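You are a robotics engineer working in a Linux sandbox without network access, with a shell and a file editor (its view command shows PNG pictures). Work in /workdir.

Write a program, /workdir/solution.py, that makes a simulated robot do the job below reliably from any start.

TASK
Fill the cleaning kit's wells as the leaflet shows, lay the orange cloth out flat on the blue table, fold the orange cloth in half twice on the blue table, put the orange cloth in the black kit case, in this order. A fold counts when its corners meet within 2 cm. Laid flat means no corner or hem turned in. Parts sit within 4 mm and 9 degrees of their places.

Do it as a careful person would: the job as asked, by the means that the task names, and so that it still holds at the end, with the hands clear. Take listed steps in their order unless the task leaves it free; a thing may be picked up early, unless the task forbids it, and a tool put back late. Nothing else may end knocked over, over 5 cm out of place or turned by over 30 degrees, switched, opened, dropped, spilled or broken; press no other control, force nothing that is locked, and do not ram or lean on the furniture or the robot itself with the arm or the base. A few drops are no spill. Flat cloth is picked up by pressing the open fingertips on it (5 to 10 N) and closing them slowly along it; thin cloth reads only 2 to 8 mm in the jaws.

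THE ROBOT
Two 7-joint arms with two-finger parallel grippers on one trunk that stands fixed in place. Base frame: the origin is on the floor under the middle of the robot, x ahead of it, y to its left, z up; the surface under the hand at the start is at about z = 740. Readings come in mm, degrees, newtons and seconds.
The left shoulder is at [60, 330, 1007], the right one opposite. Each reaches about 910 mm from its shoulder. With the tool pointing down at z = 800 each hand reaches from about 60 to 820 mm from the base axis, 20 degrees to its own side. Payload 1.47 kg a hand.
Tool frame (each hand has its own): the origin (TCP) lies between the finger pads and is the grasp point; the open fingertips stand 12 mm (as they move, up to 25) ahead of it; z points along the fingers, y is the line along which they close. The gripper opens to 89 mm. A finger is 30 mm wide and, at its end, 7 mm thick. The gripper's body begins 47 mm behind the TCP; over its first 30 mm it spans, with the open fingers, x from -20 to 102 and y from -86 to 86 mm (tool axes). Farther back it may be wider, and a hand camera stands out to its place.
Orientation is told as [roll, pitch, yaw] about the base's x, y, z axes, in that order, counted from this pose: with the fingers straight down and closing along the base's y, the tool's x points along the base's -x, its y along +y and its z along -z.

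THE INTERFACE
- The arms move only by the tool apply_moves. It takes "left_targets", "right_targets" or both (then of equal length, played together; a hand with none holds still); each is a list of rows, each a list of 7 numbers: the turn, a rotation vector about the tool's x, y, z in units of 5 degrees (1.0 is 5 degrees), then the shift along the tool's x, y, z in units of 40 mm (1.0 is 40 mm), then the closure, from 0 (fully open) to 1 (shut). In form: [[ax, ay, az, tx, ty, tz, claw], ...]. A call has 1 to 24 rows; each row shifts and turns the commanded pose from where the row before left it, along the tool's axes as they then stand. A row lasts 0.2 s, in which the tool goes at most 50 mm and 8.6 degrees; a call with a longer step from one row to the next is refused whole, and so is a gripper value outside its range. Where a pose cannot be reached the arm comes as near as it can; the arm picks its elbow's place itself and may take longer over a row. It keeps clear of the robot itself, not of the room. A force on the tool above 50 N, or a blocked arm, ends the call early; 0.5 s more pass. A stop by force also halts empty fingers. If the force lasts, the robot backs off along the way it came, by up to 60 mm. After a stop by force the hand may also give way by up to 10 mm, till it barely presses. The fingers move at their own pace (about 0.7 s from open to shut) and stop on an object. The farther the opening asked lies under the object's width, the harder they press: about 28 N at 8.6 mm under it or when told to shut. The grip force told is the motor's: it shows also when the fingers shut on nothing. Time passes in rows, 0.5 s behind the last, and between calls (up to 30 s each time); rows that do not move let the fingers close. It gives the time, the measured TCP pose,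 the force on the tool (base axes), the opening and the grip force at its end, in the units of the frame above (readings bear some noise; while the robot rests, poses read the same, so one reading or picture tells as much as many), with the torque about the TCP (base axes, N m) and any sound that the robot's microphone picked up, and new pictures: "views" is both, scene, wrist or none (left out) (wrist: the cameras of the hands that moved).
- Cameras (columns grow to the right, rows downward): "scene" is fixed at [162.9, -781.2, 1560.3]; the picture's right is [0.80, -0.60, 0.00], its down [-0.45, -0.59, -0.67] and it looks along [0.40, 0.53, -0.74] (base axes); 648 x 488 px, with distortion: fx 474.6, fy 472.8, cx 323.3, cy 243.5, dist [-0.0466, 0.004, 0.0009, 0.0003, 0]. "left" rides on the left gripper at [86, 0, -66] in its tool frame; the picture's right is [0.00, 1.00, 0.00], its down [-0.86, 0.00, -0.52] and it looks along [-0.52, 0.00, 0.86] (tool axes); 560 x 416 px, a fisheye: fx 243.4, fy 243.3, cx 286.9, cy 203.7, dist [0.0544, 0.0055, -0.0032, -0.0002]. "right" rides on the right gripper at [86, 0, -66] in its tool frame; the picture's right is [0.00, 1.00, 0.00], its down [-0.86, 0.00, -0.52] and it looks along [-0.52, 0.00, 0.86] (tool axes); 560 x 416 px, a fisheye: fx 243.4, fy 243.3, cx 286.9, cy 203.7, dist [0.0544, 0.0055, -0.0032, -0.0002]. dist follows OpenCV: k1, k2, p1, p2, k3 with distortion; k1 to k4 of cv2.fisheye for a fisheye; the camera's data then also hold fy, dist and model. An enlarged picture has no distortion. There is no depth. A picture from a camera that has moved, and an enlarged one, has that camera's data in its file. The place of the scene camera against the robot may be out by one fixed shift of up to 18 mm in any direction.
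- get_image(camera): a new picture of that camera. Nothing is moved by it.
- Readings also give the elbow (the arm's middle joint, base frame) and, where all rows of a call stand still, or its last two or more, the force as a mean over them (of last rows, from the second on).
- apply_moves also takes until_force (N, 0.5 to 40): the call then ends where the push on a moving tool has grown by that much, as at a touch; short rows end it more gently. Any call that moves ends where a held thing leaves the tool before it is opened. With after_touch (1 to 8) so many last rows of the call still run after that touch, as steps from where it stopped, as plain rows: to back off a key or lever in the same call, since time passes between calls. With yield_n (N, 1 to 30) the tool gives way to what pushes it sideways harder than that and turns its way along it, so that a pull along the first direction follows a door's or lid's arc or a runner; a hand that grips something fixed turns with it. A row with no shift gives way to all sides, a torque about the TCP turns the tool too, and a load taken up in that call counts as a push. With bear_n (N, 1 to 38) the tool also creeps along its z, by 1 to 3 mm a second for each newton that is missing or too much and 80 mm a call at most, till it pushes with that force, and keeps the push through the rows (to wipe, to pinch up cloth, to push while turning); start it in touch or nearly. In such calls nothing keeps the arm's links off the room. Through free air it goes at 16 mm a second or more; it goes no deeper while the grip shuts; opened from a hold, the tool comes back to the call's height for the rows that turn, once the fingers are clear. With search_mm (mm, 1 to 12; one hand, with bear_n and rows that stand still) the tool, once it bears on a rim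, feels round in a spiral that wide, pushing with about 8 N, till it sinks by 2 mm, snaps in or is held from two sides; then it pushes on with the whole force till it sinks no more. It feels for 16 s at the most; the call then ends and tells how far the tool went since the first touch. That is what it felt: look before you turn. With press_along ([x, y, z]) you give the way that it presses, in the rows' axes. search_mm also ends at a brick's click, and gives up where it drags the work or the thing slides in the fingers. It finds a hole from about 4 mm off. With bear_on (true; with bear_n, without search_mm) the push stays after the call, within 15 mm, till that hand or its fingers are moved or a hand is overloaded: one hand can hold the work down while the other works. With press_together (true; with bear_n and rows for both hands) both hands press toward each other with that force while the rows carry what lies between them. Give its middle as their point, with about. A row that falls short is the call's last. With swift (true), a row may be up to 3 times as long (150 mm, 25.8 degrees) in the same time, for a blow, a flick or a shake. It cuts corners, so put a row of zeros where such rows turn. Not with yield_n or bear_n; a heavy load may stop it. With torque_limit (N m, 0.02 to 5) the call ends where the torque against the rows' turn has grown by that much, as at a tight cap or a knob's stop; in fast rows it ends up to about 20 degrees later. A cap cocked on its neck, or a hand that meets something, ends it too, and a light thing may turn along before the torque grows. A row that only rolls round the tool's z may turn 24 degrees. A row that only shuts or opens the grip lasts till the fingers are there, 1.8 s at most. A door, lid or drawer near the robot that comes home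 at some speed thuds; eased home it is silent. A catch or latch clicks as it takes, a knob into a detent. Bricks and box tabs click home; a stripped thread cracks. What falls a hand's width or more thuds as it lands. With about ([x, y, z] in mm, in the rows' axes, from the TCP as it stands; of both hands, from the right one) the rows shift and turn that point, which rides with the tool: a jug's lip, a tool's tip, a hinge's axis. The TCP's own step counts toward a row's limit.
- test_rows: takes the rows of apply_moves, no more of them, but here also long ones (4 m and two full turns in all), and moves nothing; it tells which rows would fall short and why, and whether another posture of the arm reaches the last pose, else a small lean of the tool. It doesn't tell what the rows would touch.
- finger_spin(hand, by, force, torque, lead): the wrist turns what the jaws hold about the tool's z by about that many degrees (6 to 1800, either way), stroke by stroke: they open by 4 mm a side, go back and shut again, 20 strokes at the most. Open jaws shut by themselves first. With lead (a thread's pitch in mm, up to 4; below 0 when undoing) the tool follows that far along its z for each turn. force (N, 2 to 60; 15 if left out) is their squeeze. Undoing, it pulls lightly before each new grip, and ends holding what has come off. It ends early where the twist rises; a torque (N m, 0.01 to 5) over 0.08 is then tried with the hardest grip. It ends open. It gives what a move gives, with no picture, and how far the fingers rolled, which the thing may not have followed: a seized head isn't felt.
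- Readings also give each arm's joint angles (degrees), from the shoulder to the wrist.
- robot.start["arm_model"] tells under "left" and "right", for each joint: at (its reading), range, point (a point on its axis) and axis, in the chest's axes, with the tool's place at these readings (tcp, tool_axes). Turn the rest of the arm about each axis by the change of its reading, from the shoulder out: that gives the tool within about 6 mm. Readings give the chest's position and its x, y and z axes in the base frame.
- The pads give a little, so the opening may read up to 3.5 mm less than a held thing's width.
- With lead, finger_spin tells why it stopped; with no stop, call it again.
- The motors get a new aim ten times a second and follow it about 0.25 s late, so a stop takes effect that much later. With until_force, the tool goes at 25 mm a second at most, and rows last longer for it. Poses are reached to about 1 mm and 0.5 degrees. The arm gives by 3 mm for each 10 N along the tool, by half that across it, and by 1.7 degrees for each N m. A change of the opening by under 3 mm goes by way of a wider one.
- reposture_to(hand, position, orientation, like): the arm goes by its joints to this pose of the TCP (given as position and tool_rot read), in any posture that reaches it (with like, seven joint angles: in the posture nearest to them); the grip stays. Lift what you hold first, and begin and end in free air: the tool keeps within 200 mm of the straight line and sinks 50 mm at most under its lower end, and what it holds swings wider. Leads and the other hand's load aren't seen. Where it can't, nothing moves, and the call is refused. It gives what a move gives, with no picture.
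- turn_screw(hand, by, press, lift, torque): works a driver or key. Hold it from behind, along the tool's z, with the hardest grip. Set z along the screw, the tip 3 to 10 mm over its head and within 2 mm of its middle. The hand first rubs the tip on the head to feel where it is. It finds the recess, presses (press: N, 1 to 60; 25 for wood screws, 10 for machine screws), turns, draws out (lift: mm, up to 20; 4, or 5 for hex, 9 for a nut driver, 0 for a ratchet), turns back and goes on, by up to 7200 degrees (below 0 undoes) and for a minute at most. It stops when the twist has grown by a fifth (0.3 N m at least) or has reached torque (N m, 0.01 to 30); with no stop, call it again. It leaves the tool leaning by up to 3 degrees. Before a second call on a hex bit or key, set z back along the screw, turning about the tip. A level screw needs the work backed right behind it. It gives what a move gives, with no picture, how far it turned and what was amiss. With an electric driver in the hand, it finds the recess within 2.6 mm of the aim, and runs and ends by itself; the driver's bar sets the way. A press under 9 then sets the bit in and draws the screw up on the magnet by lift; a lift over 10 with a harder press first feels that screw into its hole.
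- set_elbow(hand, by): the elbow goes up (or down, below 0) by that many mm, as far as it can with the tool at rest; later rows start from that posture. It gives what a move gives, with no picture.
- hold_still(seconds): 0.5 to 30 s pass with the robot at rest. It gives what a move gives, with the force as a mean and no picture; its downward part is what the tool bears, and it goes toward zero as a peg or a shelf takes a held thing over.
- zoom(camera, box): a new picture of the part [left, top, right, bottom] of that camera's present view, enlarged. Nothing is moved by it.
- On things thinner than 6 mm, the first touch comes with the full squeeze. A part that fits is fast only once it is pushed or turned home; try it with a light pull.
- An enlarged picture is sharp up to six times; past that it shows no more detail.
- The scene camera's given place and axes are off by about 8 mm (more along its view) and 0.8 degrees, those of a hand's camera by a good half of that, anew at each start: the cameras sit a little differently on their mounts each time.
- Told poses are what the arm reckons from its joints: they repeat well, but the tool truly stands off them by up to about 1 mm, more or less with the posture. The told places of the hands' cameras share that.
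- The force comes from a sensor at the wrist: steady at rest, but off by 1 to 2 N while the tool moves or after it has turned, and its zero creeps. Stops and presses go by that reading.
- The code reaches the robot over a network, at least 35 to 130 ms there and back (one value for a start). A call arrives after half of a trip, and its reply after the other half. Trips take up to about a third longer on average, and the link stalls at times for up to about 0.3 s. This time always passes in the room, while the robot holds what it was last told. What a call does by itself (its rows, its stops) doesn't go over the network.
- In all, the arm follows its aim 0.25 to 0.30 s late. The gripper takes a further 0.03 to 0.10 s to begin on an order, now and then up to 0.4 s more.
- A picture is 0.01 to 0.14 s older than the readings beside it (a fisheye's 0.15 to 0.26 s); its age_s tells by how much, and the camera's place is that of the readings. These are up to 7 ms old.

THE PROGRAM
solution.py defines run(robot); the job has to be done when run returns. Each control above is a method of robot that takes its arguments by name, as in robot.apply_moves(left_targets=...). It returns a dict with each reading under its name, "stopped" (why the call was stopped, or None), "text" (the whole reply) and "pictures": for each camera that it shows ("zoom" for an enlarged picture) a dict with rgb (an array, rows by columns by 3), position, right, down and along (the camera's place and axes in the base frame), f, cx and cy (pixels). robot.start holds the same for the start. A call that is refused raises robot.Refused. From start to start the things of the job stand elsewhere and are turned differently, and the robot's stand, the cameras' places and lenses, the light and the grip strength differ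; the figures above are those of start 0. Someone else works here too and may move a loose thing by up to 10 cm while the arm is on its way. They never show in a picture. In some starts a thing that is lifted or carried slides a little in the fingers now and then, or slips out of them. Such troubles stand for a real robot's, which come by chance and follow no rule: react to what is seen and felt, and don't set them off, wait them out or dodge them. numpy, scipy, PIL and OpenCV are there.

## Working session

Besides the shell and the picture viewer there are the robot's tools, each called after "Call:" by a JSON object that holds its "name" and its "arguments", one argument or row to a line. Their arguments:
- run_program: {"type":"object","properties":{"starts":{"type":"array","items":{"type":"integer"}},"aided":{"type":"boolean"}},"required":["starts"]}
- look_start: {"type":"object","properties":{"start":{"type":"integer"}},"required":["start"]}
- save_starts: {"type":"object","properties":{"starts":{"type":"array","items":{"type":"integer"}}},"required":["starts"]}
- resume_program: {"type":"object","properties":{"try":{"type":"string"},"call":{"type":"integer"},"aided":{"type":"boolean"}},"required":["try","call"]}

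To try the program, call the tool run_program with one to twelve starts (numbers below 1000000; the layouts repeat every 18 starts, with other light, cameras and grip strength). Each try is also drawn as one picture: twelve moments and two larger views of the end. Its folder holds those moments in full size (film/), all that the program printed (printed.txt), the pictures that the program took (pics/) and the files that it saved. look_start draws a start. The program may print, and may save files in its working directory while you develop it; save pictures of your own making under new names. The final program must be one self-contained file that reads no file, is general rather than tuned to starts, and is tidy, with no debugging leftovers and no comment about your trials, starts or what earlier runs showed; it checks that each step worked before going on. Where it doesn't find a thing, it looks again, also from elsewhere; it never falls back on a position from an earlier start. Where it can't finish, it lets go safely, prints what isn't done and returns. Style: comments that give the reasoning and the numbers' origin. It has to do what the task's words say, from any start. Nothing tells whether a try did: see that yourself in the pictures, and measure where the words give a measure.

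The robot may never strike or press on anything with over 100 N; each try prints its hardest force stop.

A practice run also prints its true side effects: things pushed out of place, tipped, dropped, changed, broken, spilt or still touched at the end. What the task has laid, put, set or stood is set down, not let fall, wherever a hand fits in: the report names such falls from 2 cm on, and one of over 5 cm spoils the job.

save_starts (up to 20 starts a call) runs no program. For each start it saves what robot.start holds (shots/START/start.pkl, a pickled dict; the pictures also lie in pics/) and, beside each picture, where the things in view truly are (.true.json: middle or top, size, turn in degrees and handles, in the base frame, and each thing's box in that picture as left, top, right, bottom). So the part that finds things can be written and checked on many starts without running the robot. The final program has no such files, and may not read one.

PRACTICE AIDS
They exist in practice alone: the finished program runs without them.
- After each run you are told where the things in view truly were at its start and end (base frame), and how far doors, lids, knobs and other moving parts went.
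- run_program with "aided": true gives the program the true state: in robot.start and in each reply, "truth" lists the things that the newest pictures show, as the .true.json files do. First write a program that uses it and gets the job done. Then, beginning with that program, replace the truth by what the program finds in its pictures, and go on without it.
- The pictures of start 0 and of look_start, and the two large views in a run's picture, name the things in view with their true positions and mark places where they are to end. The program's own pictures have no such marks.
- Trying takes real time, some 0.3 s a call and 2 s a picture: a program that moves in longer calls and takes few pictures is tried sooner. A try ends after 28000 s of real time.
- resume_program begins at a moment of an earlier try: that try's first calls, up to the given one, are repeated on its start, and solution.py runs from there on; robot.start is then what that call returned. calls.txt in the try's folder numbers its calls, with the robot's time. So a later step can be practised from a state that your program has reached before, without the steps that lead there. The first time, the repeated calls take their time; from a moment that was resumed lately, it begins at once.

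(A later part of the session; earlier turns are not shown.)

```bash
cd /workdir && wc -l src/*.py && cat build.sh
```

```text
  275 src/p1_base.py
  211 src/p2_eyes.py
  364 src/p3_kit.py
  604 src/p4_cloth.py
   44 src/p5_run.py
 1498 total
#!/bin/bash
cd /workdir; cat src/p[1-5]_*.py > dev/sol.py
if [ "$1" = final ]; then cp dev/sol.py solution.py; else cat dev/sol.py $1 dev/shim.py > solution.py; fi
python3 -m py_compile solution.py; python3 -m pyflakes dev/sol.py 2>/dev/null; wc -l dev/sol.py
```

```bash
cd /workdir && cat src/p4_cloth.py | head -420
```

```text
# ------------------------------------------------------------------------ seeing the cloth

SIDE = 297.0  # of the square cloth, measured lying flat
FAR, LEFT, NEAR, RIGHT = range(4)  # its sides

# A place to pinch: a point of the edge, the way into the cloth, how much it looks like a
# corner (0 to 1), and how far along the outline it lies.
Spot = namedtuple('Spot', 'xy inward quality along', defaults=[1.0, 0])


def bell(value, width):
    return np.exp(-0.5 * (value / width) ** 2)


class Hem(namedtuple('Hem', 'left right length score', defaults=[1.0])):
    """Its two ends are spots, named as they lie once the hem faces the robot."""

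    def swing(self):
        """Its angle to the table's near edge."""
        return wrap(heading(self.left.xy - self.right.xy) - 90)


def aligned(pics, grid):
    """Shift each camera so that the bare table coincides: postures leave errors of up to 3 mm."""
    matches = [(i, j, table_matches(pics[i], pics[j], grid)) for i, j in combinations(range(len(pics)), 2)]

    def moved(shifts):
        return [remounted(pic, shift) for pic, shift in zip(pics, shifts.reshape(-1, 6))]

    def misfit(shifts):
        now = moved(shifts)
        prior = shifts.reshape(-1, 6) / [3, 3, 3, 0.5, 0.5, 0.5]
        return np.concatenate([mismatch(now[i], now[j], pairs) for i, j, pairs in matches] + [prior.ravel()])

    return moved(robust_fit(misfit, np.zeros(6 * len(pics))))


def largest_patch(mask):
    contours, _ = cv2.findContours(mask.astype(np.uint8), cv2.RETR_EXTERNAL, cv2.CHAIN_APPROX_NONE)
    return max(contours, key=cv2.contourArea, default=None)


def evenly(loop):
    """A closed curve resampled to points 1 mm apart in plan."""
    loop = np.vstack([loop, loop[:1]])
    run_length = np.append(0, np.cumsum(norm(np.diff(loop[:, :2], axis=0))))
    return np.column_stack([np.interp(np.arange(run_length[-1]), run_length, column) for column in loop.T])


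class Shape:
    """The cloth's outline, anticlockwise, with each point's height over the table."""

    def __init__(self, pics, grid):
        depths = []  # for each picture, how deep each place on the table lies in the cloth's silhouette
        for pic in pics:
            contour = largest_patch(grid.share(pic, 'orange') > 0.5)
            mask = cv2.drawContours(np.zeros(grid.xy.shape[:2], np.uint8), [contour], 0, 1, -1)
            inner, outer = (cv2.distanceTransform(m, cv2.DIST_L2, 5) for m in (mask, 1 - mask))
            depths.append(cv2.GaussianBlur(inner - outer - mask + 0.5, (0, 0), 1))
        loop = evenly(gaussian_filter1d(grid.point(contour[:, 0, ::-1]), 1.2, axis=0, mode='wrap'))
        # A point's height is the one at which it lies on the other silhouettes' edges too.
        heights = np.arange(-3, 70, 0.5)
        pixels = project(pics[-1], at(loop, TABLE_Z))
        trials = np.array([on_plane(pics[-1], pixels, TABLE_Z + height) for height in heights])
        misses = sum(np.minimum(abs(grid.read(depth, on_plane(pic, project(pic, trials), TABLE_Z)[..., :2]) - 0.5), 8)
                     for pic, depth in zip(pics[:-1], depths))
        best = (gaussian_filter1d(misses, 3, axis=1, mode='wrap') + 0.02 * heights[:, None]).argmin(0)
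        height = gaussian_filter1d(heights[best], 1.5, mode='wrap')
        points = evenly(on_plane(pics[-1], pixels, TABLE_Z + height[:, None]))
        self.xy, self.height = points[:, :2], points[:, 2] - TABLE_Z
        self.polygon = self.xy.astype(np.float32)
        moments = cv2.moments(self.polygon)
        self.area = moments['m00']
        self.middle = np.array([moments['m10'], moments['m01']]) / self.area

    def depth(self, xy):
        return cv2.pointPolygonTest(self.polygon, (float(xy[0]), float(xy[1])), True)

    def edges(self, first, last):
        """For every point, the stretch from `first` to `last` mm further on: its start, its
        way, and how much it looks like a hem, which is straight and lies on the table."""
        steps = np.linspace(first, last, 13).astype(int)
        points = np.array([np.roll(self.xy, -step, 0) for step in steps])
        way = unit(points[-1] - points[0])
        stray = abs(cross(points - points[0], way)).max(0)
        height = np.median([np.roll(self.height, -step) for step in steps], 0)
        return points[0], way, bell(stray, 5) * (0.25 + 0.75 * bell(np.maximum(height - 3, 0), 6))

    def corners(self):
        """Likely corners, best first. A creased tip is blunt, so hems that stop short count too."""
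        found = []
        for short, trust in ((4, 1.0), (14, 0.85), (26, 0.7)):
            (a, way_a, hem_a), (b, way_b, hem_b) = (self.edges(s * short, s * (short + 36)) for s in (1, -1))
            sine = np.maximum(cross(way_a, way_b), 0.3)
            angle = np.degrees(np.arctan2(cross(way_a, way_b), np.sum(way_a * way_b, 1))) % 360
            back_a, back_b = cross(a - b, way_b) / sine, cross(a - b, way_a) / sine
            quality = trust * hem_a * hem_b * bell(angle - 90, 15) * bell(back_a - back_b, 15)
            found += map(Spot, a - way_a * back_a[:, None], unit(way_a + way_b), quality, range(len(a)))
        spots = []
        for spot in sorted((s for s in found if s.quality > 0.005), key=lambda s: -s.quality):
            if all(abs(wrap(spot.along - other.along, len(self.xy))) > 45 for other in spots):
                spots.append(spot)
        return spots

    def hems(self):
        """The stretches of the outline that look like a hem or a part of one."""
        corners, found = self.corners(), []
        for first, last in permutations(corners, 2):
            length = (last.along - first.along) % len(self.xy)
            points = np.roll(self.xy, -first.along, 0)[:length]
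            low = np.mean(np.roll(self.height, -first.along)[:length] < 5)  # a folded edge stands higher
            # Blunt tips and pleats shorten the outline between them, but nothing lengthens it.
            fit = bell(min(length - SIDE + 15, 0), 60) * bell(max(length - SIDE, 0), 15)
            if norm(first.xy - last.xy) > 170 and abs(cross(points - first.xy, unit(last.xy - first.xy))).max() < 70:
                found.append(Hem(first, last, length, first.quality * last.quality * fit * min(0.3 + 1.5 * low, 1)))
        for corner in corners:
            for sense in (1, -1):
                end = self.hem_end(corner, sense)
                if end:
                    length = norm(end.xy - corner.xy)
                    found.append(Hem(*(corner, end)[::sense], length, 0.6 * corner.quality ** 2 * length / SIDE))
        return found

    def hem_end(self, corner, sense):
        """Where the hem from this corner ends at a fold, if two hands have room on it till there."""
        points = np.take(self.xy, corner.along + sense * np.arange(int(SIDE)), 0, mode='wrap')
        ways = unit(points[14:] - points[:-14])
        bends = sense * cross(ways[:-14], ways[14:])
        sharp = np.flatnonzero(abs(bends[20:]) > 0.4) + 20
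        if not len(sharp) or sharp[0] < 100 or bends[sharp[0]] < 0:
            return None
        end = sharp[0] + 14 + bends[sharp[0]:][:16].argmax()
        spot = Spot(points[end], turned(unit(points[end - 45] - points[end - 5]), -45 * sense))
        return spot if self.depth(spot.xy + 55 * spot.inward) > 15 else None

    def inner_spots(self):
        """Spots 52 inside the corners and, for when none can be had, inside the rest of the outline."""
        inward = left_of(unit(np.roll(self.xy, -15, 0) - np.roll(self.xy, 15, 0)))
        rest = [Spot(self.xy[i], inward[i], norm(self.xy[i] - self.middle) / 5000) for i in range(0, len(inward), 25)]
        spots = [spot._replace(xy=spot.xy + 52 * spot.inward) for spot in self.corners() + rest]
        return [spot for spot in spots if self.depth(spot.xy) > 15] + [Spot(self.middle, inward[0], 0.001)]

    def quad(self):
        """Where the four best straight edges meet: far left, near left, near right, far right."""
        corners = cv2.boxPoints(cv2.minAreaRect(self.polygon)).astype(float)
        corners = np.array(sorted(corners, key=lambda c: heading(c - self.middle) % 360))
        for _ in range(2):
            lines = []
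            for a, b in zip(corners, np.roll(corners, -1, 0)):
                probes = a + np.outer(np.linspace(0.14, 0.86, 30), b - a)
                nearest = self.polygon[norm(self.xy - probes[:, None]).argmin(1)]
                way, point = cv2.fitLine(nearest, cv2.DIST_HUBER, 0, 0.01, 0.01).reshape(2, 2)
                lines.append([*left_of(way), left_of(way) @ point])
            pairs = np.stack([np.roll(lines, 1, 0), lines], 1)
            corners = np.array([np.linalg.lstsq(pair[:, :2], pair[:, 2], rcond=None)[0] for pair in pairs], float)
        return corners

    def sides(self):
        """The lengths of the far, left, near and right sides."""
        corners = self.quad()
        return norm(corners - np.roll(corners, 1, 0))

    def lacks(self):
        """How far the cloth stops short of each corner of its quad."""
        return -np.array([self.depth(corner) for corner in self.quad()])

    def is_flat(self):
        """The smallest tip that turns in lacks 13 mm, the narrowest hem 20."""
        return self.area > 0.96 * SIDE ** 2 and self.sides().min() > SIDE - 12 and self.lacks().max() < 11


def near_edge(pics, grid, guess):
    """The x at which the blue begins, or the guess if the pictures don't show it."""
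    found = []
    for pic in pics:
        blue, seen = grid.share(pic, 'table'), grid.seen(pic) & (grid.share(pic, 'orange') < 0.5)
        rows = np.flatnonzero(abs(grid.xy[:, 0, 0] - guess) < 20)
        if len(rows) > 35:
            clear = seen[rows].all(0) & (blue[rows[:3]].max(0) < 0.1) & (blue[rows[-3:]].min(0) > 0.9)
            found += list(grid.xy[rows[-1], 0, 0] + 0.5 - blue[rows].sum(0)[clear])
    return float(np.median(found)) if len(found) > 60 else guess


def cloth_in(pic, grid):
    """The middle of the cloth as the picture shows it and whether all of it is in view, or None."""
    contour = largest_patch(grid.share(pic, 'orange') > 0.5)
    if contour is None or cv2.contourArea(contour) * grid.cell ** 2 < 2000:
        return None
    rows, cols = contour[:, 0, ::-1].T
    in_view = cv2.erode(grid.seen(pic).astype(np.uint8), disc(3), borderValue=0)
    points = grid.xy[rows, cols]
    return (points.min(0) + points.max(0)) / 2, bool(in_view[rows, cols].all())


# ---------------------------------------------------------------------- handling the cloth

class Cloth:
    """Lays the cloth flat, folds it and stows it."""
    GAP = 55.0  # jaws before a pinch
    OVERHANG = 20.0  # so much stands out level over the table's edge; any more of it droops

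    def __init__(self, arms, eyes, table, case, seen):
        self.arms, self.eyes, self.table, self.case = arms, eyes, table, case
        self.clearance = table.clearance(case)
        # The work is done at the table's near edge, in a lane where the right hand has 100
        # beside the case and the left wrist stays 300 from its own shoulder.
        beside = case.point(outline(0, CASE_HALF)[0])[:, 1].max() + 100 + SIDE / 2
        lane = self.clearance[:, abs(table.grid.xy[0, :, 1] - beside) < SIDE]
        seen_edge = np.median(table.grid.xy[(lane > 40).argmax(0), 0, 0]) - 40
        self.edge = self.feel_edge(seen_edge, beside - SIDE / 2 + 20)
        self.place = np.array([self.edge + 40 + SIDE / 2, max(beside, 375 - self.edge / 2)])
        self.where = self.place if seen is None else seen

    def feel_edge(self, x, y):
        """Touch the table's edge, seen at about x, with the side of a finger, which is 30 wide."""
        arms, hand = self.arms, 'right'
        for away in (30, 60):
            start = by_tips(hand, (x - away, y), -18, 180, (0, 45))
            self.lean_right(start)
            arms.travel({hand: start + [0, 0, 45, 0, 0, 0]}, gaps={hand: 6})
            found = (not arms.feel({hand: start}, step=10, until_force=6)
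                     and arms.feel({hand: arms.shifted(hand, (140, 0))}, step=1.25, until_force=3))
            edge = arms.tips(hand)[0] + 15
            arms.move({hand: [arms.shifted(hand, (-12, 0)), arms.shifted(hand, (-12, 0), 80)]}, step=15)
            if found:
                return edge
        raise Setback("the table's edge is not where it was seen")

    def lean_right(self, q):
        """Bring the right hand near a pose at the edge. Rows alone may flip its wrist and drop the elbow."""
        with suppress(self.arms.robot.Refused):
            self.arms.reposture('right', q + [40, -130, TABLE_Z + 210 - q[2], 0, 0, 0], [45, -15, 5, 150, 90, 25, -35])

    def look(self, hand='left', half=270.0, height=450.0):
        """Find the cloth's outline, beginning where it was last."""
        self.arms.park(OTHER[hand])
        elsewhere = [self.place + (0, y) for y in (0, 280, -250)]
        for _ in range(6):
            pics = self.eyes.views(hand, self.where, half, height)
            grid = Grid(self.where, half + 60)
            found = [cloth_in(pic, grid) for pic in pics]
            if all(f and f[1] for f in found):
                pics = aligned(pics, grid)
                error = near_edge(pics, grid, self.edge) - self.edge  # up to 6, and a fold would double it
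                shape = Shape([dict(pic, position=pic['position'] - (error, 0, 0)) for pic in pics], grid)
                self.where = shape.middle
                return shape
            if any(found):
                self.where = np.mean([f[0] for f in found if f], 0)
            elif elsewhere:
                self.where = elsewhere.pop(0)
            half, height = 330.0, 450.0
        raise Setback('the orange cloth is not to be seen')

    # ---- pinching and letting go

    def pluck(self, hand, xy, yaw):
        """Draw up a ridge between both fingers, which takes the top layer alone."""
        force = self.press({hand: by_tips(hand, xy, 12, yaw, gap=self.GAP)}, self.GAP, 7)
        self.arms.grip({hand: 0}, rows=12, bear_n=force)
        self.arms.grip({hand: 0})
        self.check_hold([hand])

    def holds(self, hand):
        return self.arms.opening[hand] < 1 and self.arms.gap(hand) > 0.7  # one layer reads 1.5 or more

    def check_hold(self, hands):
        if not all(map(self.holds, hands)):
            raise Setback('the cloth is not in the fingers')

    def carry(self, paths, **options):
        self.arms.move(paths, **options)
        self.check_hold(paths)

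    def drop(self):
        """After a setback, lower what is still held onto the table, let go and back out."""
        arms = self.arms
        hands = list(filter(self.holds, HANDS))
        for hand in HANDS:
            if hand not in hands:
                self.back_out(hand)
        if hands:
            held = np.mean([arms.tcp(hand) for hand in hands], 0)
            self.where = held[:2]
            if held[2] > TABLE_Z + 100 and (held[0] < self.edge + 60 or self.case.distance(held[:2]) < 120):
                self.where = self.place  # it hangs up to 420 long, beside the table or over the case
                arms.feel({hand: arms.shifted(hand, self.place - held[:2], TABLE_Z + 420 - held[2]) for hand in hands})
            arms.feel({hand: arms.shifted(hand, z=min(TABLE_Z + 65 - arms.tcp(hand)[2], 0)) for hand in hands},
                      step=25, until_force=8)
            arms.grip(dict.fromkeys(hands, self.GAP))
            for hand in hands:
                self.back_out(hand)

    def back_out(self, hand):
        """Open the hand, draw it back along its fingers and park it."""
        arms = self.arms
        arms.grip({hand: max(arms.opening[hand], self.GAP)})
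        if arms.tcp(hand)[2] < TABLE_Z + 100:
            arms.feel({hand: arms.pose(hand) - [*70 * arms.axes(hand)[:, 2], 0, 0, 0]}, step=15)
        arms.park(hand)

    # ---- laying flat

    def lay_flat(self, folded):
        """Look, make the move that suits what is seen, and so on till the cloth lies flat."""
        done = ['hem'] * 4 if folded else ['']  # a doubled hem looks like a single one
        for _ in range(24):
            shape = self.look()
            lacks, share = shape.lacks(), shape.area / SIDE ** 2
            hem = max(shape.hems(), key=lambda h: h.score * bell(h.swing(), 280), default=None)
            try:
                if self.case.distance(shape.middle) < 60:
                    done.append('fetch')
                    self.fetch(shape)
                elif shape.xy[:, 0].min() < self.edge + 5 and done[-1] != 'back':
                    done.append('back')
                    self.draw_back(shape)
                elif share > 0.9 and done[-1] != 'smooth' and 8 < lacks.max() < 35:
                    done.append('smooth')
                    self.smooth(shape)
                elif shape.is_flat():
                    return shape
                elif not hem or hem.score < 0.12 or share < 0.3 or done.count('hem') > 3 or done[-2:] == ['turn'] * 2:
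                    done = ['one']
                    self.lay_by_one(shape)
                elif self.can_pull(hem):
                    done.append('hem')
                    self.lay_by_hem(hem, shape)
                else:
                    done.append('turn')
                    self.push(shape.middle, self.place + (40, -20), -hem.swing())
            except Setback as setback:
                print(f'laying the cloth flat: {setback}')
                self.drop()
        raise Setback('the cloth does not lie flat')

    def fetch(self, shape):
        """Bring the cloth back from the case."""
        def from_walls(xy):
            in_tray = TRAY_HALF - abs(turned(xy - self.case.point(TRAY_MIDDLE), -self.case.yaw)).max()
            return max(in_tray, self.case.distance(xy))

        self.arms.park('left')
        self.pluck('right', max((spot.xy for spot in shape.inner_spots()), key=from_walls), 180)
        self.carry({'right': self.arms.shifted('right', z=390)}, step=25)
        self.drop()

    def draw_back(self, shape):
        """Draw the cloth from the table's edge by its far part."""
        xy = shape.middle + (0.55 * (shape.xy[:, 0].max() - shape.middle[0]), 0)
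        self.push(xy, xy + (self.edge + 55 - shape.xy[:, 0].min(), 0), 0)
        self.where = self.where + shape.middle - xy

    def smooth(self, shape):
        """Stroke out the tips that stand up or lie turned over.

        The inner finger pins the cloth; a lean of 4 lets the outer one skim it as the jaws open.
        """
        arms, hand = self.arms, 'left'
        for corner, lack in zip(shape.quad(), shape.lacks()):
            if 8 < lack < 35:
                outward, gap = unit(corner - shape.middle), max(2 * lack + 15, 52)
                yaw = closing_along(hand, corner, outward)
                start, end = (by_tips(hand, corner - outward * (gap - g / 2), 12 + g * 0.035, yaw, 4 * outward, g)
                              for g in (6, gap))
                force = self.press({hand: start}, 6, 6)
                arms.feel({hand: arms.pose(hand) + end - start}, step=2, gaps={hand: gap}, bear_n=force)
                arms.grip({hand: gap})
                arms.move({hand: arms.shifted(hand, z=50)}, step=20)

    def press(self, poses, gap, force):
        """Bear on the cloth from poses that are 12 over it. Gives the force to keep asking for."""
        arms = self.arms
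        arms.travel({hand: q + [0, 0, 28, 0, 0, 0] for hand, q in poses.items()}, gaps=dict.fromkeys(poses, gap))
        arms.move(poses, step=10)
        return arms.bear(poses, force)

    def lay_by_one(self, shape):
        """Hang the cloth from near one corner and draw it over the table's edge.

        That lays the opposite corner open, with half of each of its hems at the least.
        """
        arms, hand = self.arms, 'left'

        def merit(spot):
            lean = by_tips(hand, spot.xy, 0, 180)[4:]  # a lean lifts one finger off the cloth
            return spot.quality * bell(norm(lean), 6) * self.has_room(spot.xy)

        spot = max(shape.inner_spots(), key=merit)
        if not merit(spot):
            raise Setback('no part of the cloth can be pinched')
        self.pluck(hand, spot.xy, closing_along(hand, spot.xy, spot.inward))
        path = [by_tips(hand, (self.edge + x, self.place[1] + 10), z, ABREAST[hand], (lean, 0))
                for x, z, lean in ((170, 410, 0), (-12, 410, -15), (-12, 280, -15), (250, 110, 0), (400, 30, 0))]
        self.carry({hand: [arms.shifted(hand, z=150), path[0]]}, step=35)
        self.carry({hand: path[1:]}, step=25)
        arms.grip({hand: self.GAP}, rows=3)
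        arms.move({hand: arms.shifted(hand, (-10, 0), 70)}, step=20)
        self.where = self.place + (50, 0)

    def has_room(self, xy):
        return self.table.grid.read(self.clearance, [xy])[0] > 25 and self.case.distance(xy) > 50

    def lay_by_hem(self, hem, shape):
        """Hang the cloth from a hem and draw it over the table's edge, which wipes out pleats.

        A part of a hem will do, for the hem at right angles to it then comes to lie whole.
        The cloth is turned over, so a tip that was tucked under can be stroked out afterward.
        """
        corners = self.pull(hem, self.place[1])
        if not self.take(corners, 1 if shape.area > 0.9 * SIDE ** 2 else 3):
            raise Setback('the hem is not in the fingers')
        starts = {hand: self.arms.tips(hand)[:2] for hand in HANDS}
        stops = ((45, 70, 45, 50), (130, 140, 90, 55), (150, 330, 90, 55), (-8, 330, 90, 55), (-8, 215, 90, 55),
                 (190, 90, 120, 55), (290, 40, 160, 50), (350, 14, 175, 45))
        self.carry({hand: [by_tips(hand, starts[hand] + (x, -2 * side), z, 180 + side * roll, (0, -side * lean))
                           for x, z, roll, lean in stops] for hand, side in SIDEWAYS.items()}, step=22)
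        self.where = np.mean(list(starts.values()), 0) + (200, 0)
```

```bash
cd /workdir && sed -n 420,610p src/p4_cloth.py; cat src/p5_run.py
```

```text
        self.where = np.mean(list(starts.values()), 0) + (200, 0)
        self.withdraw(HANDS)

    # ---- working at the table's edge

    def slide(self, paths, gap):
        """Bear on the cloth under the paths' first poses and follow them; the cloth goes along."""
        arms = self.arms
        force = self.press({hand: path[0] for hand, path in paths.items()}, gap, 5)
        arms.feel({hand: path[1:] + arms.pose(hand) - path[0] for hand, path in paths.items()},
                  step=12, turn=4, bear_n=force)
        arms.move({hand: arms.shifted(hand, z=60) for hand in paths}, step=20)

    def push(self, xy, goal, angle):
        """Slide the cloth with the open fingers of one hand. It takes up 3 mm before it follows."""
        self.arms.park('right')
        q = by_tips('left', xy, 12, mid_yaw('left', xy) - angle / 2, gap=MAX_GAP)
        shift = goal - xy + 3 * unit(goal - xy)
        self.slide({'left': np.array([q, q + [*shift, 0, angle, 0, 0]])}, MAX_GAP)
        self.where = goal

    def pulling(self, hem, y):
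        """Paths that draw a hem's ends over the table's edge with its middle at y, and where they end.

        Each hand bears on the diagonal of its corner and turns that corner square to the edge.
        """
        middle, width, angle = (hem.left.xy + hem.right.xy) / 2, norm(hem.left.xy - hem.right.xy), hem.swing()
        straight = max(width, min(hem.length, SIDE) - 6)
        goal, paths = np.array([self.edge - self.OVERHANG, y]), {}
        inset, lean = np.interp(width, [120, 220], [48, 62]), np.interp(width, [120, 220], [28, 12])
        for hand, spot in zip(HANDS, hem):
            side, path = SIDEWAYS[hand], []
            twist = wrap(heading(spot.inward) + 45 * side - angle)
            for rest in (1, 2 / 3, 1 / 3, 0):
                outward = side * direction(90 + rest * angle)
                corner = goal + rest * (middle - goal) + outward * (straight + rest * (width - straight)) / 2
                turn = rest * (angle + twist)
                path.append(by_tips(hand, corner + inset * direction(turn - 45 * side), 12, 180 + turn, -lean * outward))
            paths[hand] = np.array(path)
        return paths, goal + np.outer([1, -1], [0, straight / 2])

    def can_pull(self, hem):
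        """Beyond 55 degrees one arm is in the other's way, and nearer than 250 in its own."""
        paths, _ = self.pulling(hem, self.place[1])
        return abs(hem.swing()) < 55 and all(250 < stretch(hand, path[0]) < 615 and self.has_room(path[0, :2])
                                             for hand, path in paths.items())

    def pull(self, hem, y):
        """Slide the cloth by the ends of a hem, as a single layer buckles ahead of a finger."""
        paths, corners = self.pulling(hem, y)
        self.slide(paths, 6)
        self.where = corners.mean(0) + (SIDE / 2, 0)
        return corners

    def take_at_edge(self, shape, side):
        """Slide the cloth till that side juts out over the near edge, and take both its ends.

        Gives the corners as they then lie, and the fingertips' places.
        """
        corners, layers = np.roll(shape.quad(), NEAR - side, 0), round(SIDE ** 2 / shape.area)
        lengths = norm(corners[[1, 2]] - corners[[0, 3]])
        for slack in (4, 5, 6, 7, 8, 8):
            near_left = np.array([self.edge - self.OVERHANG, self.place[1] + SIDE / 2])
            if abs(corners[1, 1] - near_left[1]) < 30:
                near_left[1] = corners[1, 1]
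            if max(norm(corners[1] - near_left), abs(corners[2, 0] - near_left[0])) > slack:
                angle = wrap(heading(corners[1] - corners[2]) - 90)
                if layers == 1:
                    hem = Hem(Spot(corners[1], direction(angle - 45)), Spot(corners[2], direction(angle + 45)), 0)
                    self.pull(hem, near_left[1] - norm(corners[1] - corners[2]) / 2)
                else:
                    self.push(corners.mean(0), near_left + turned(corners.mean(0) - corners[1], -angle), -angle)
            elif self.take(corners[1:3], layers):
                return corners, {hand: self.arms.tips(hand)[:2] for hand in HANDS}
            now = self.look(half=220, height=380)
            if now.area < 0.9 * shape.area:
                break
            # What droops is foreshortened, so the near corners are measured off from the far ones.
            corners = now.quad()
            ways = corners[[1, 2]] - corners[[0, 3]]
            corners[1:3] = corners[[0, 3]] + unit(ways) * np.maximum(lengths, norm(ways))[:, None]
        raise Setback("the cloth could not be taken at the table's edge")

    def take(self, corners, layers):
        """Close the jaws on both faces of the overhang, reaching 26 in from its two corners.

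        Tells whether the cloth lies flat between the jaws; if not, they let go again.
        """
        arms, gap = self.arms, 56.0
        ways = {hand: np.array([0, -side]) for hand, side in SIDEWAYS.items()}
        grips = {hand: (self.edge - 17, corner[1]) + 26 * ways[hand] for hand, corner in zip(HANDS, corners)}

        def lower_finger(*stops):
            """Paths that bring the lower fingertip so far back, away from the table and up."""
            rise = gap / 2 * np.sqrt(0.5)
            return {hand: [by_tips(hand, grips[hand] + way * (rise - back) - (away, 0), z + rise, 180, 45 * way, gap)
                           for back, away, z in stops] for hand, way in ways.items()}

        ready = {hand: path[0] for hand, path in lower_finger((45, 8, 50)).items()}
        self.lean_right(ready['right'])
        arms.travel(ready, gaps=dict.fromkeys(grips, gap))
        free = {hand: arms.force(hand) for hand in grips}
        # Once the finger touches, it only moves up and outward, or it would roll the corner under.
        arms.move(lower_finger((45, 8, -34), (-6, 0, -34), (0, 5, -16), (0, 0, -9)), step=10)
        arms.move({hand: by_tips(hand, grips[hand], 2, 180, 45 * way) for hand, way in ways.items()},
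                  step=1.5, gaps=dict.fromkeys(grips, 0))
        arms.grip(dict.fromkeys(grips, 0))
        for _ in range(3):  # closing pulls the cloth taut between two hands, whose arms give 0.7 mm a newton
            pull = min((arms.force(hand) - free[hand])[:2] @ way for hand, way in ways.items())
            if pull > 1.5:
                arms.move({hand: arms.shifted(hand, 0.6 * pull * way) for hand, way in ways.items()})
        flat = all(0.7 < arms.gap(hand) < 2.5 + 1.5 * layers for hand in grips)
        if not flat:
            arms.move(lower_finger((0, 0, -9)), step=3, gaps=dict.fromkeys(grips, gap))
            arms.move(lower_finger((20, 4, 0), (45, 8, 5), (45, 8, 60)), step=10)
        return flat

    def withdraw(self, hands, by=30.0):
        """Raise the upper finger alone, then draw the lower one out from under the cloth.

        A folded edge springs open to some 15 mm and would stay caught in narrower jaws.
        """
        arms, gap = self.arms, 40.0
        backs = {hand: -unit(arms.pose(hand)[4:]) for hand in hands}
        rise = (gap - 6) / 2 * np.sqrt(0.5)
        arms.feel({hand: arms.shifted(hand, -rise * back, rise) for hand, back in backs.items()},
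                  step=2.5, gaps=dict.fromkeys(hands, gap))
        arms.move({hand: [arms.shifted(hand, by * back, 6), arms.shifted(hand, (by + 10) * back, 80)]
                   for hand, back in backs.items()}, step=10)

    def fold(self, shape, side):
        """Turn one side over onto the opposite one, corner onto corner."""
        corners, starts = self.take_at_edge(shape, side)
        shear, paths = (corners[0] - corners[1] + corners[3] - corners[2])[1] / 2, {}
        for hand, far in zip(HANDS, corners[[0, 3]]):
            start, side = starts[hand], SIDEWAYS[hand]
            end = np.array([2 * far[0] - SIDE - start[0] - 8, start[1] + shear - side])
            paths[hand] = [by_tips(hand, start + (end - start) * (1 - np.cos(np.pi * share)) / 2 - (0, side * 2 * np.sin(np.pi * share)),
                                   2 + 95 * np.sin(np.pi * share) + 12 * share, 180 + side * 175 * share,
                                   (0, -side * (45 + 15 * np.sin(np.pi * share))))
                           for share in np.linspace(0, 1, 13)[1:]]
        self.carry(paths, step=18)
        self.where = np.average(corners, 0, [3, 1, 1, 3])
        self.withdraw(HANDS)
        folded = self.look(half=210, height=330)
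        # A half that lands short or long adds half of that to the depth, one that lands aside all of it to the width.
        excess = folded.sides() - [norm(corners[0] - corners[3]), SIDE / 2] * 2
        if (abs(excess) > [16, 11] * 2).any() or folded.lacks().max() > 25:
            raise Setback('the corners do not meet')
        return folded

    def stow(self, shape):
        """Hang the packet from its last fold and draw it over the near rim into the tray.

        No finger touches the four open corners, and the rim wipes their layers together.
        """
        arms, starts = self.arms, self.take_at_edge(shape, NEAR)[1]
        start, half = np.mean(list(starts.values()), 0), norm(starts['left'] - starts['right']) / 2 - 1
        tray, skew = self.case.point(TRAY_MIDDLE), wrap(self.case.yaw, 90)
        middle = tray - 8 * direction(self.case.yaw)  # gives the hand more room beside the bottle

        def abreast(origin, angle, *stops):
            """Each stop: the fingertips' way ahead, outward and up, the hands' roll, their lean toward
            the robot, and how much steeper than 48 a hand stands if the parts are on its side."""
            paths = {}
            for hand, side in SIDEWAYS.items():
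                cramped = side * direction(self.case.yaw)[1] > 0.7
                paths[hand] = [by_tips(hand, origin + turned((x, side * (half + out)), angle), z,
                                       180 + angle + side * (roll + 0.7 * cramped * steep),
                                       turned((-back, -side * (48 - cramped * steep)), angle))
                               for x, out, z, roll, back, steep in stops]
            return paths

        self.carry(abreast(start, 0, (30, 0, 60, 45, 0, 0), (100, 0, 125, 90, 0, 0), (145, 0, 165, 90, 10, 0)), step=18)
        self.carry(abreast(middle + (0, 200), skew, (-30, 0, 205, 90, 18, 0)), step=25)
        self.carry(abreast(middle, skew, (-122, 0, 205, 90, 22, 0)), step=25)
        self.carry(abreast(middle, skew, (-122, 0, 158, 90, 22, 0), (-60, 0, 130, 105, 20, 3), (-5, 0, 85, 130, 15, 10),
                           (30, 0, 55, 145, 12, 18), (74, 0, 35, 150, 12, 22)), step=10)
        self.where = tray
        # The fingers swing out from under the packet's sides, while the hands stay clear of the parts.
        arms.feel(abreast(middle, skew, (74, -8, 41, 150, 12, 22)), step=2.5, gaps=dict.fromkeys(HANDS, 28))
        arms.move(abreast(middle, skew, (80, 18, 46, 150, 12, 32), (84, 34, 140, 150, 12, 32)), step=8)
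        packet = self.look('right', half=150, height=330)
        if abs(turned(packet.xy - tray, -self.case.yaw)).max() > TRAY_HALF + 4 or packet.sides().max() > SIDE / 2 + 22:
            raise Setback('the cloth does not lie folded in the tray')


# --------------------------------------------------------------------------------- the job

def do_job(arms, to_do):
    """Works through the list and strikes off what is done."""
    eyes = Eyes(arms)
    pics = eyes.calibrate()
    table = Table(pics['left'] + pics['right'])
    kit = Kit(arms, eyes, table)
    kit.fill()
    del to_do[0]
    sightings = [found[0] for found in (cloth_in(pic, table.grid) for pic in pics['left']) if found]
    cloth = Cloth(arms, eyes, table, kit.case, np.mean(sightings, 0) if sightings else None)
    cloth_steps = to_do[:]
    for attempt in range(3):  # a fold that fails its check is shaken out and made anew
        to_do[:] = cloth_steps
        shape = cloth.lay_flat(folded=attempt > 0)
        del to_do[0]
        try:
            shape = cloth.fold(cloth.fold(shape, NEAR), RIGHT)
            del to_do[0]
            kit.fill()  # finds the case again and checks the wells
            cloth.case = kit.case
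            cloth.stow(shape)
            del to_do[0]
            return
        except Setback as setback:
            print(f'{to_do[0]}: {setback}')
            cloth.drop()


def run(robot):
    to_do = ["filling the kit's wells", 'laying the cloth flat', 'folding the cloth', 'putting the cloth in the case']
    arms = Arms(robot)
    try:
        do_job(arms, to_do)
    except (Setback, robot.Refused) as reason:
        print(f'giving up: {reason}')
    for hand in HANDS:
        with suppress(Setback, robot.Refused):
            arms.set_down(hand)
            arms.park(hand)
    print('not done: ' + '; '.join(to_do) if to_do else 'all done')
```

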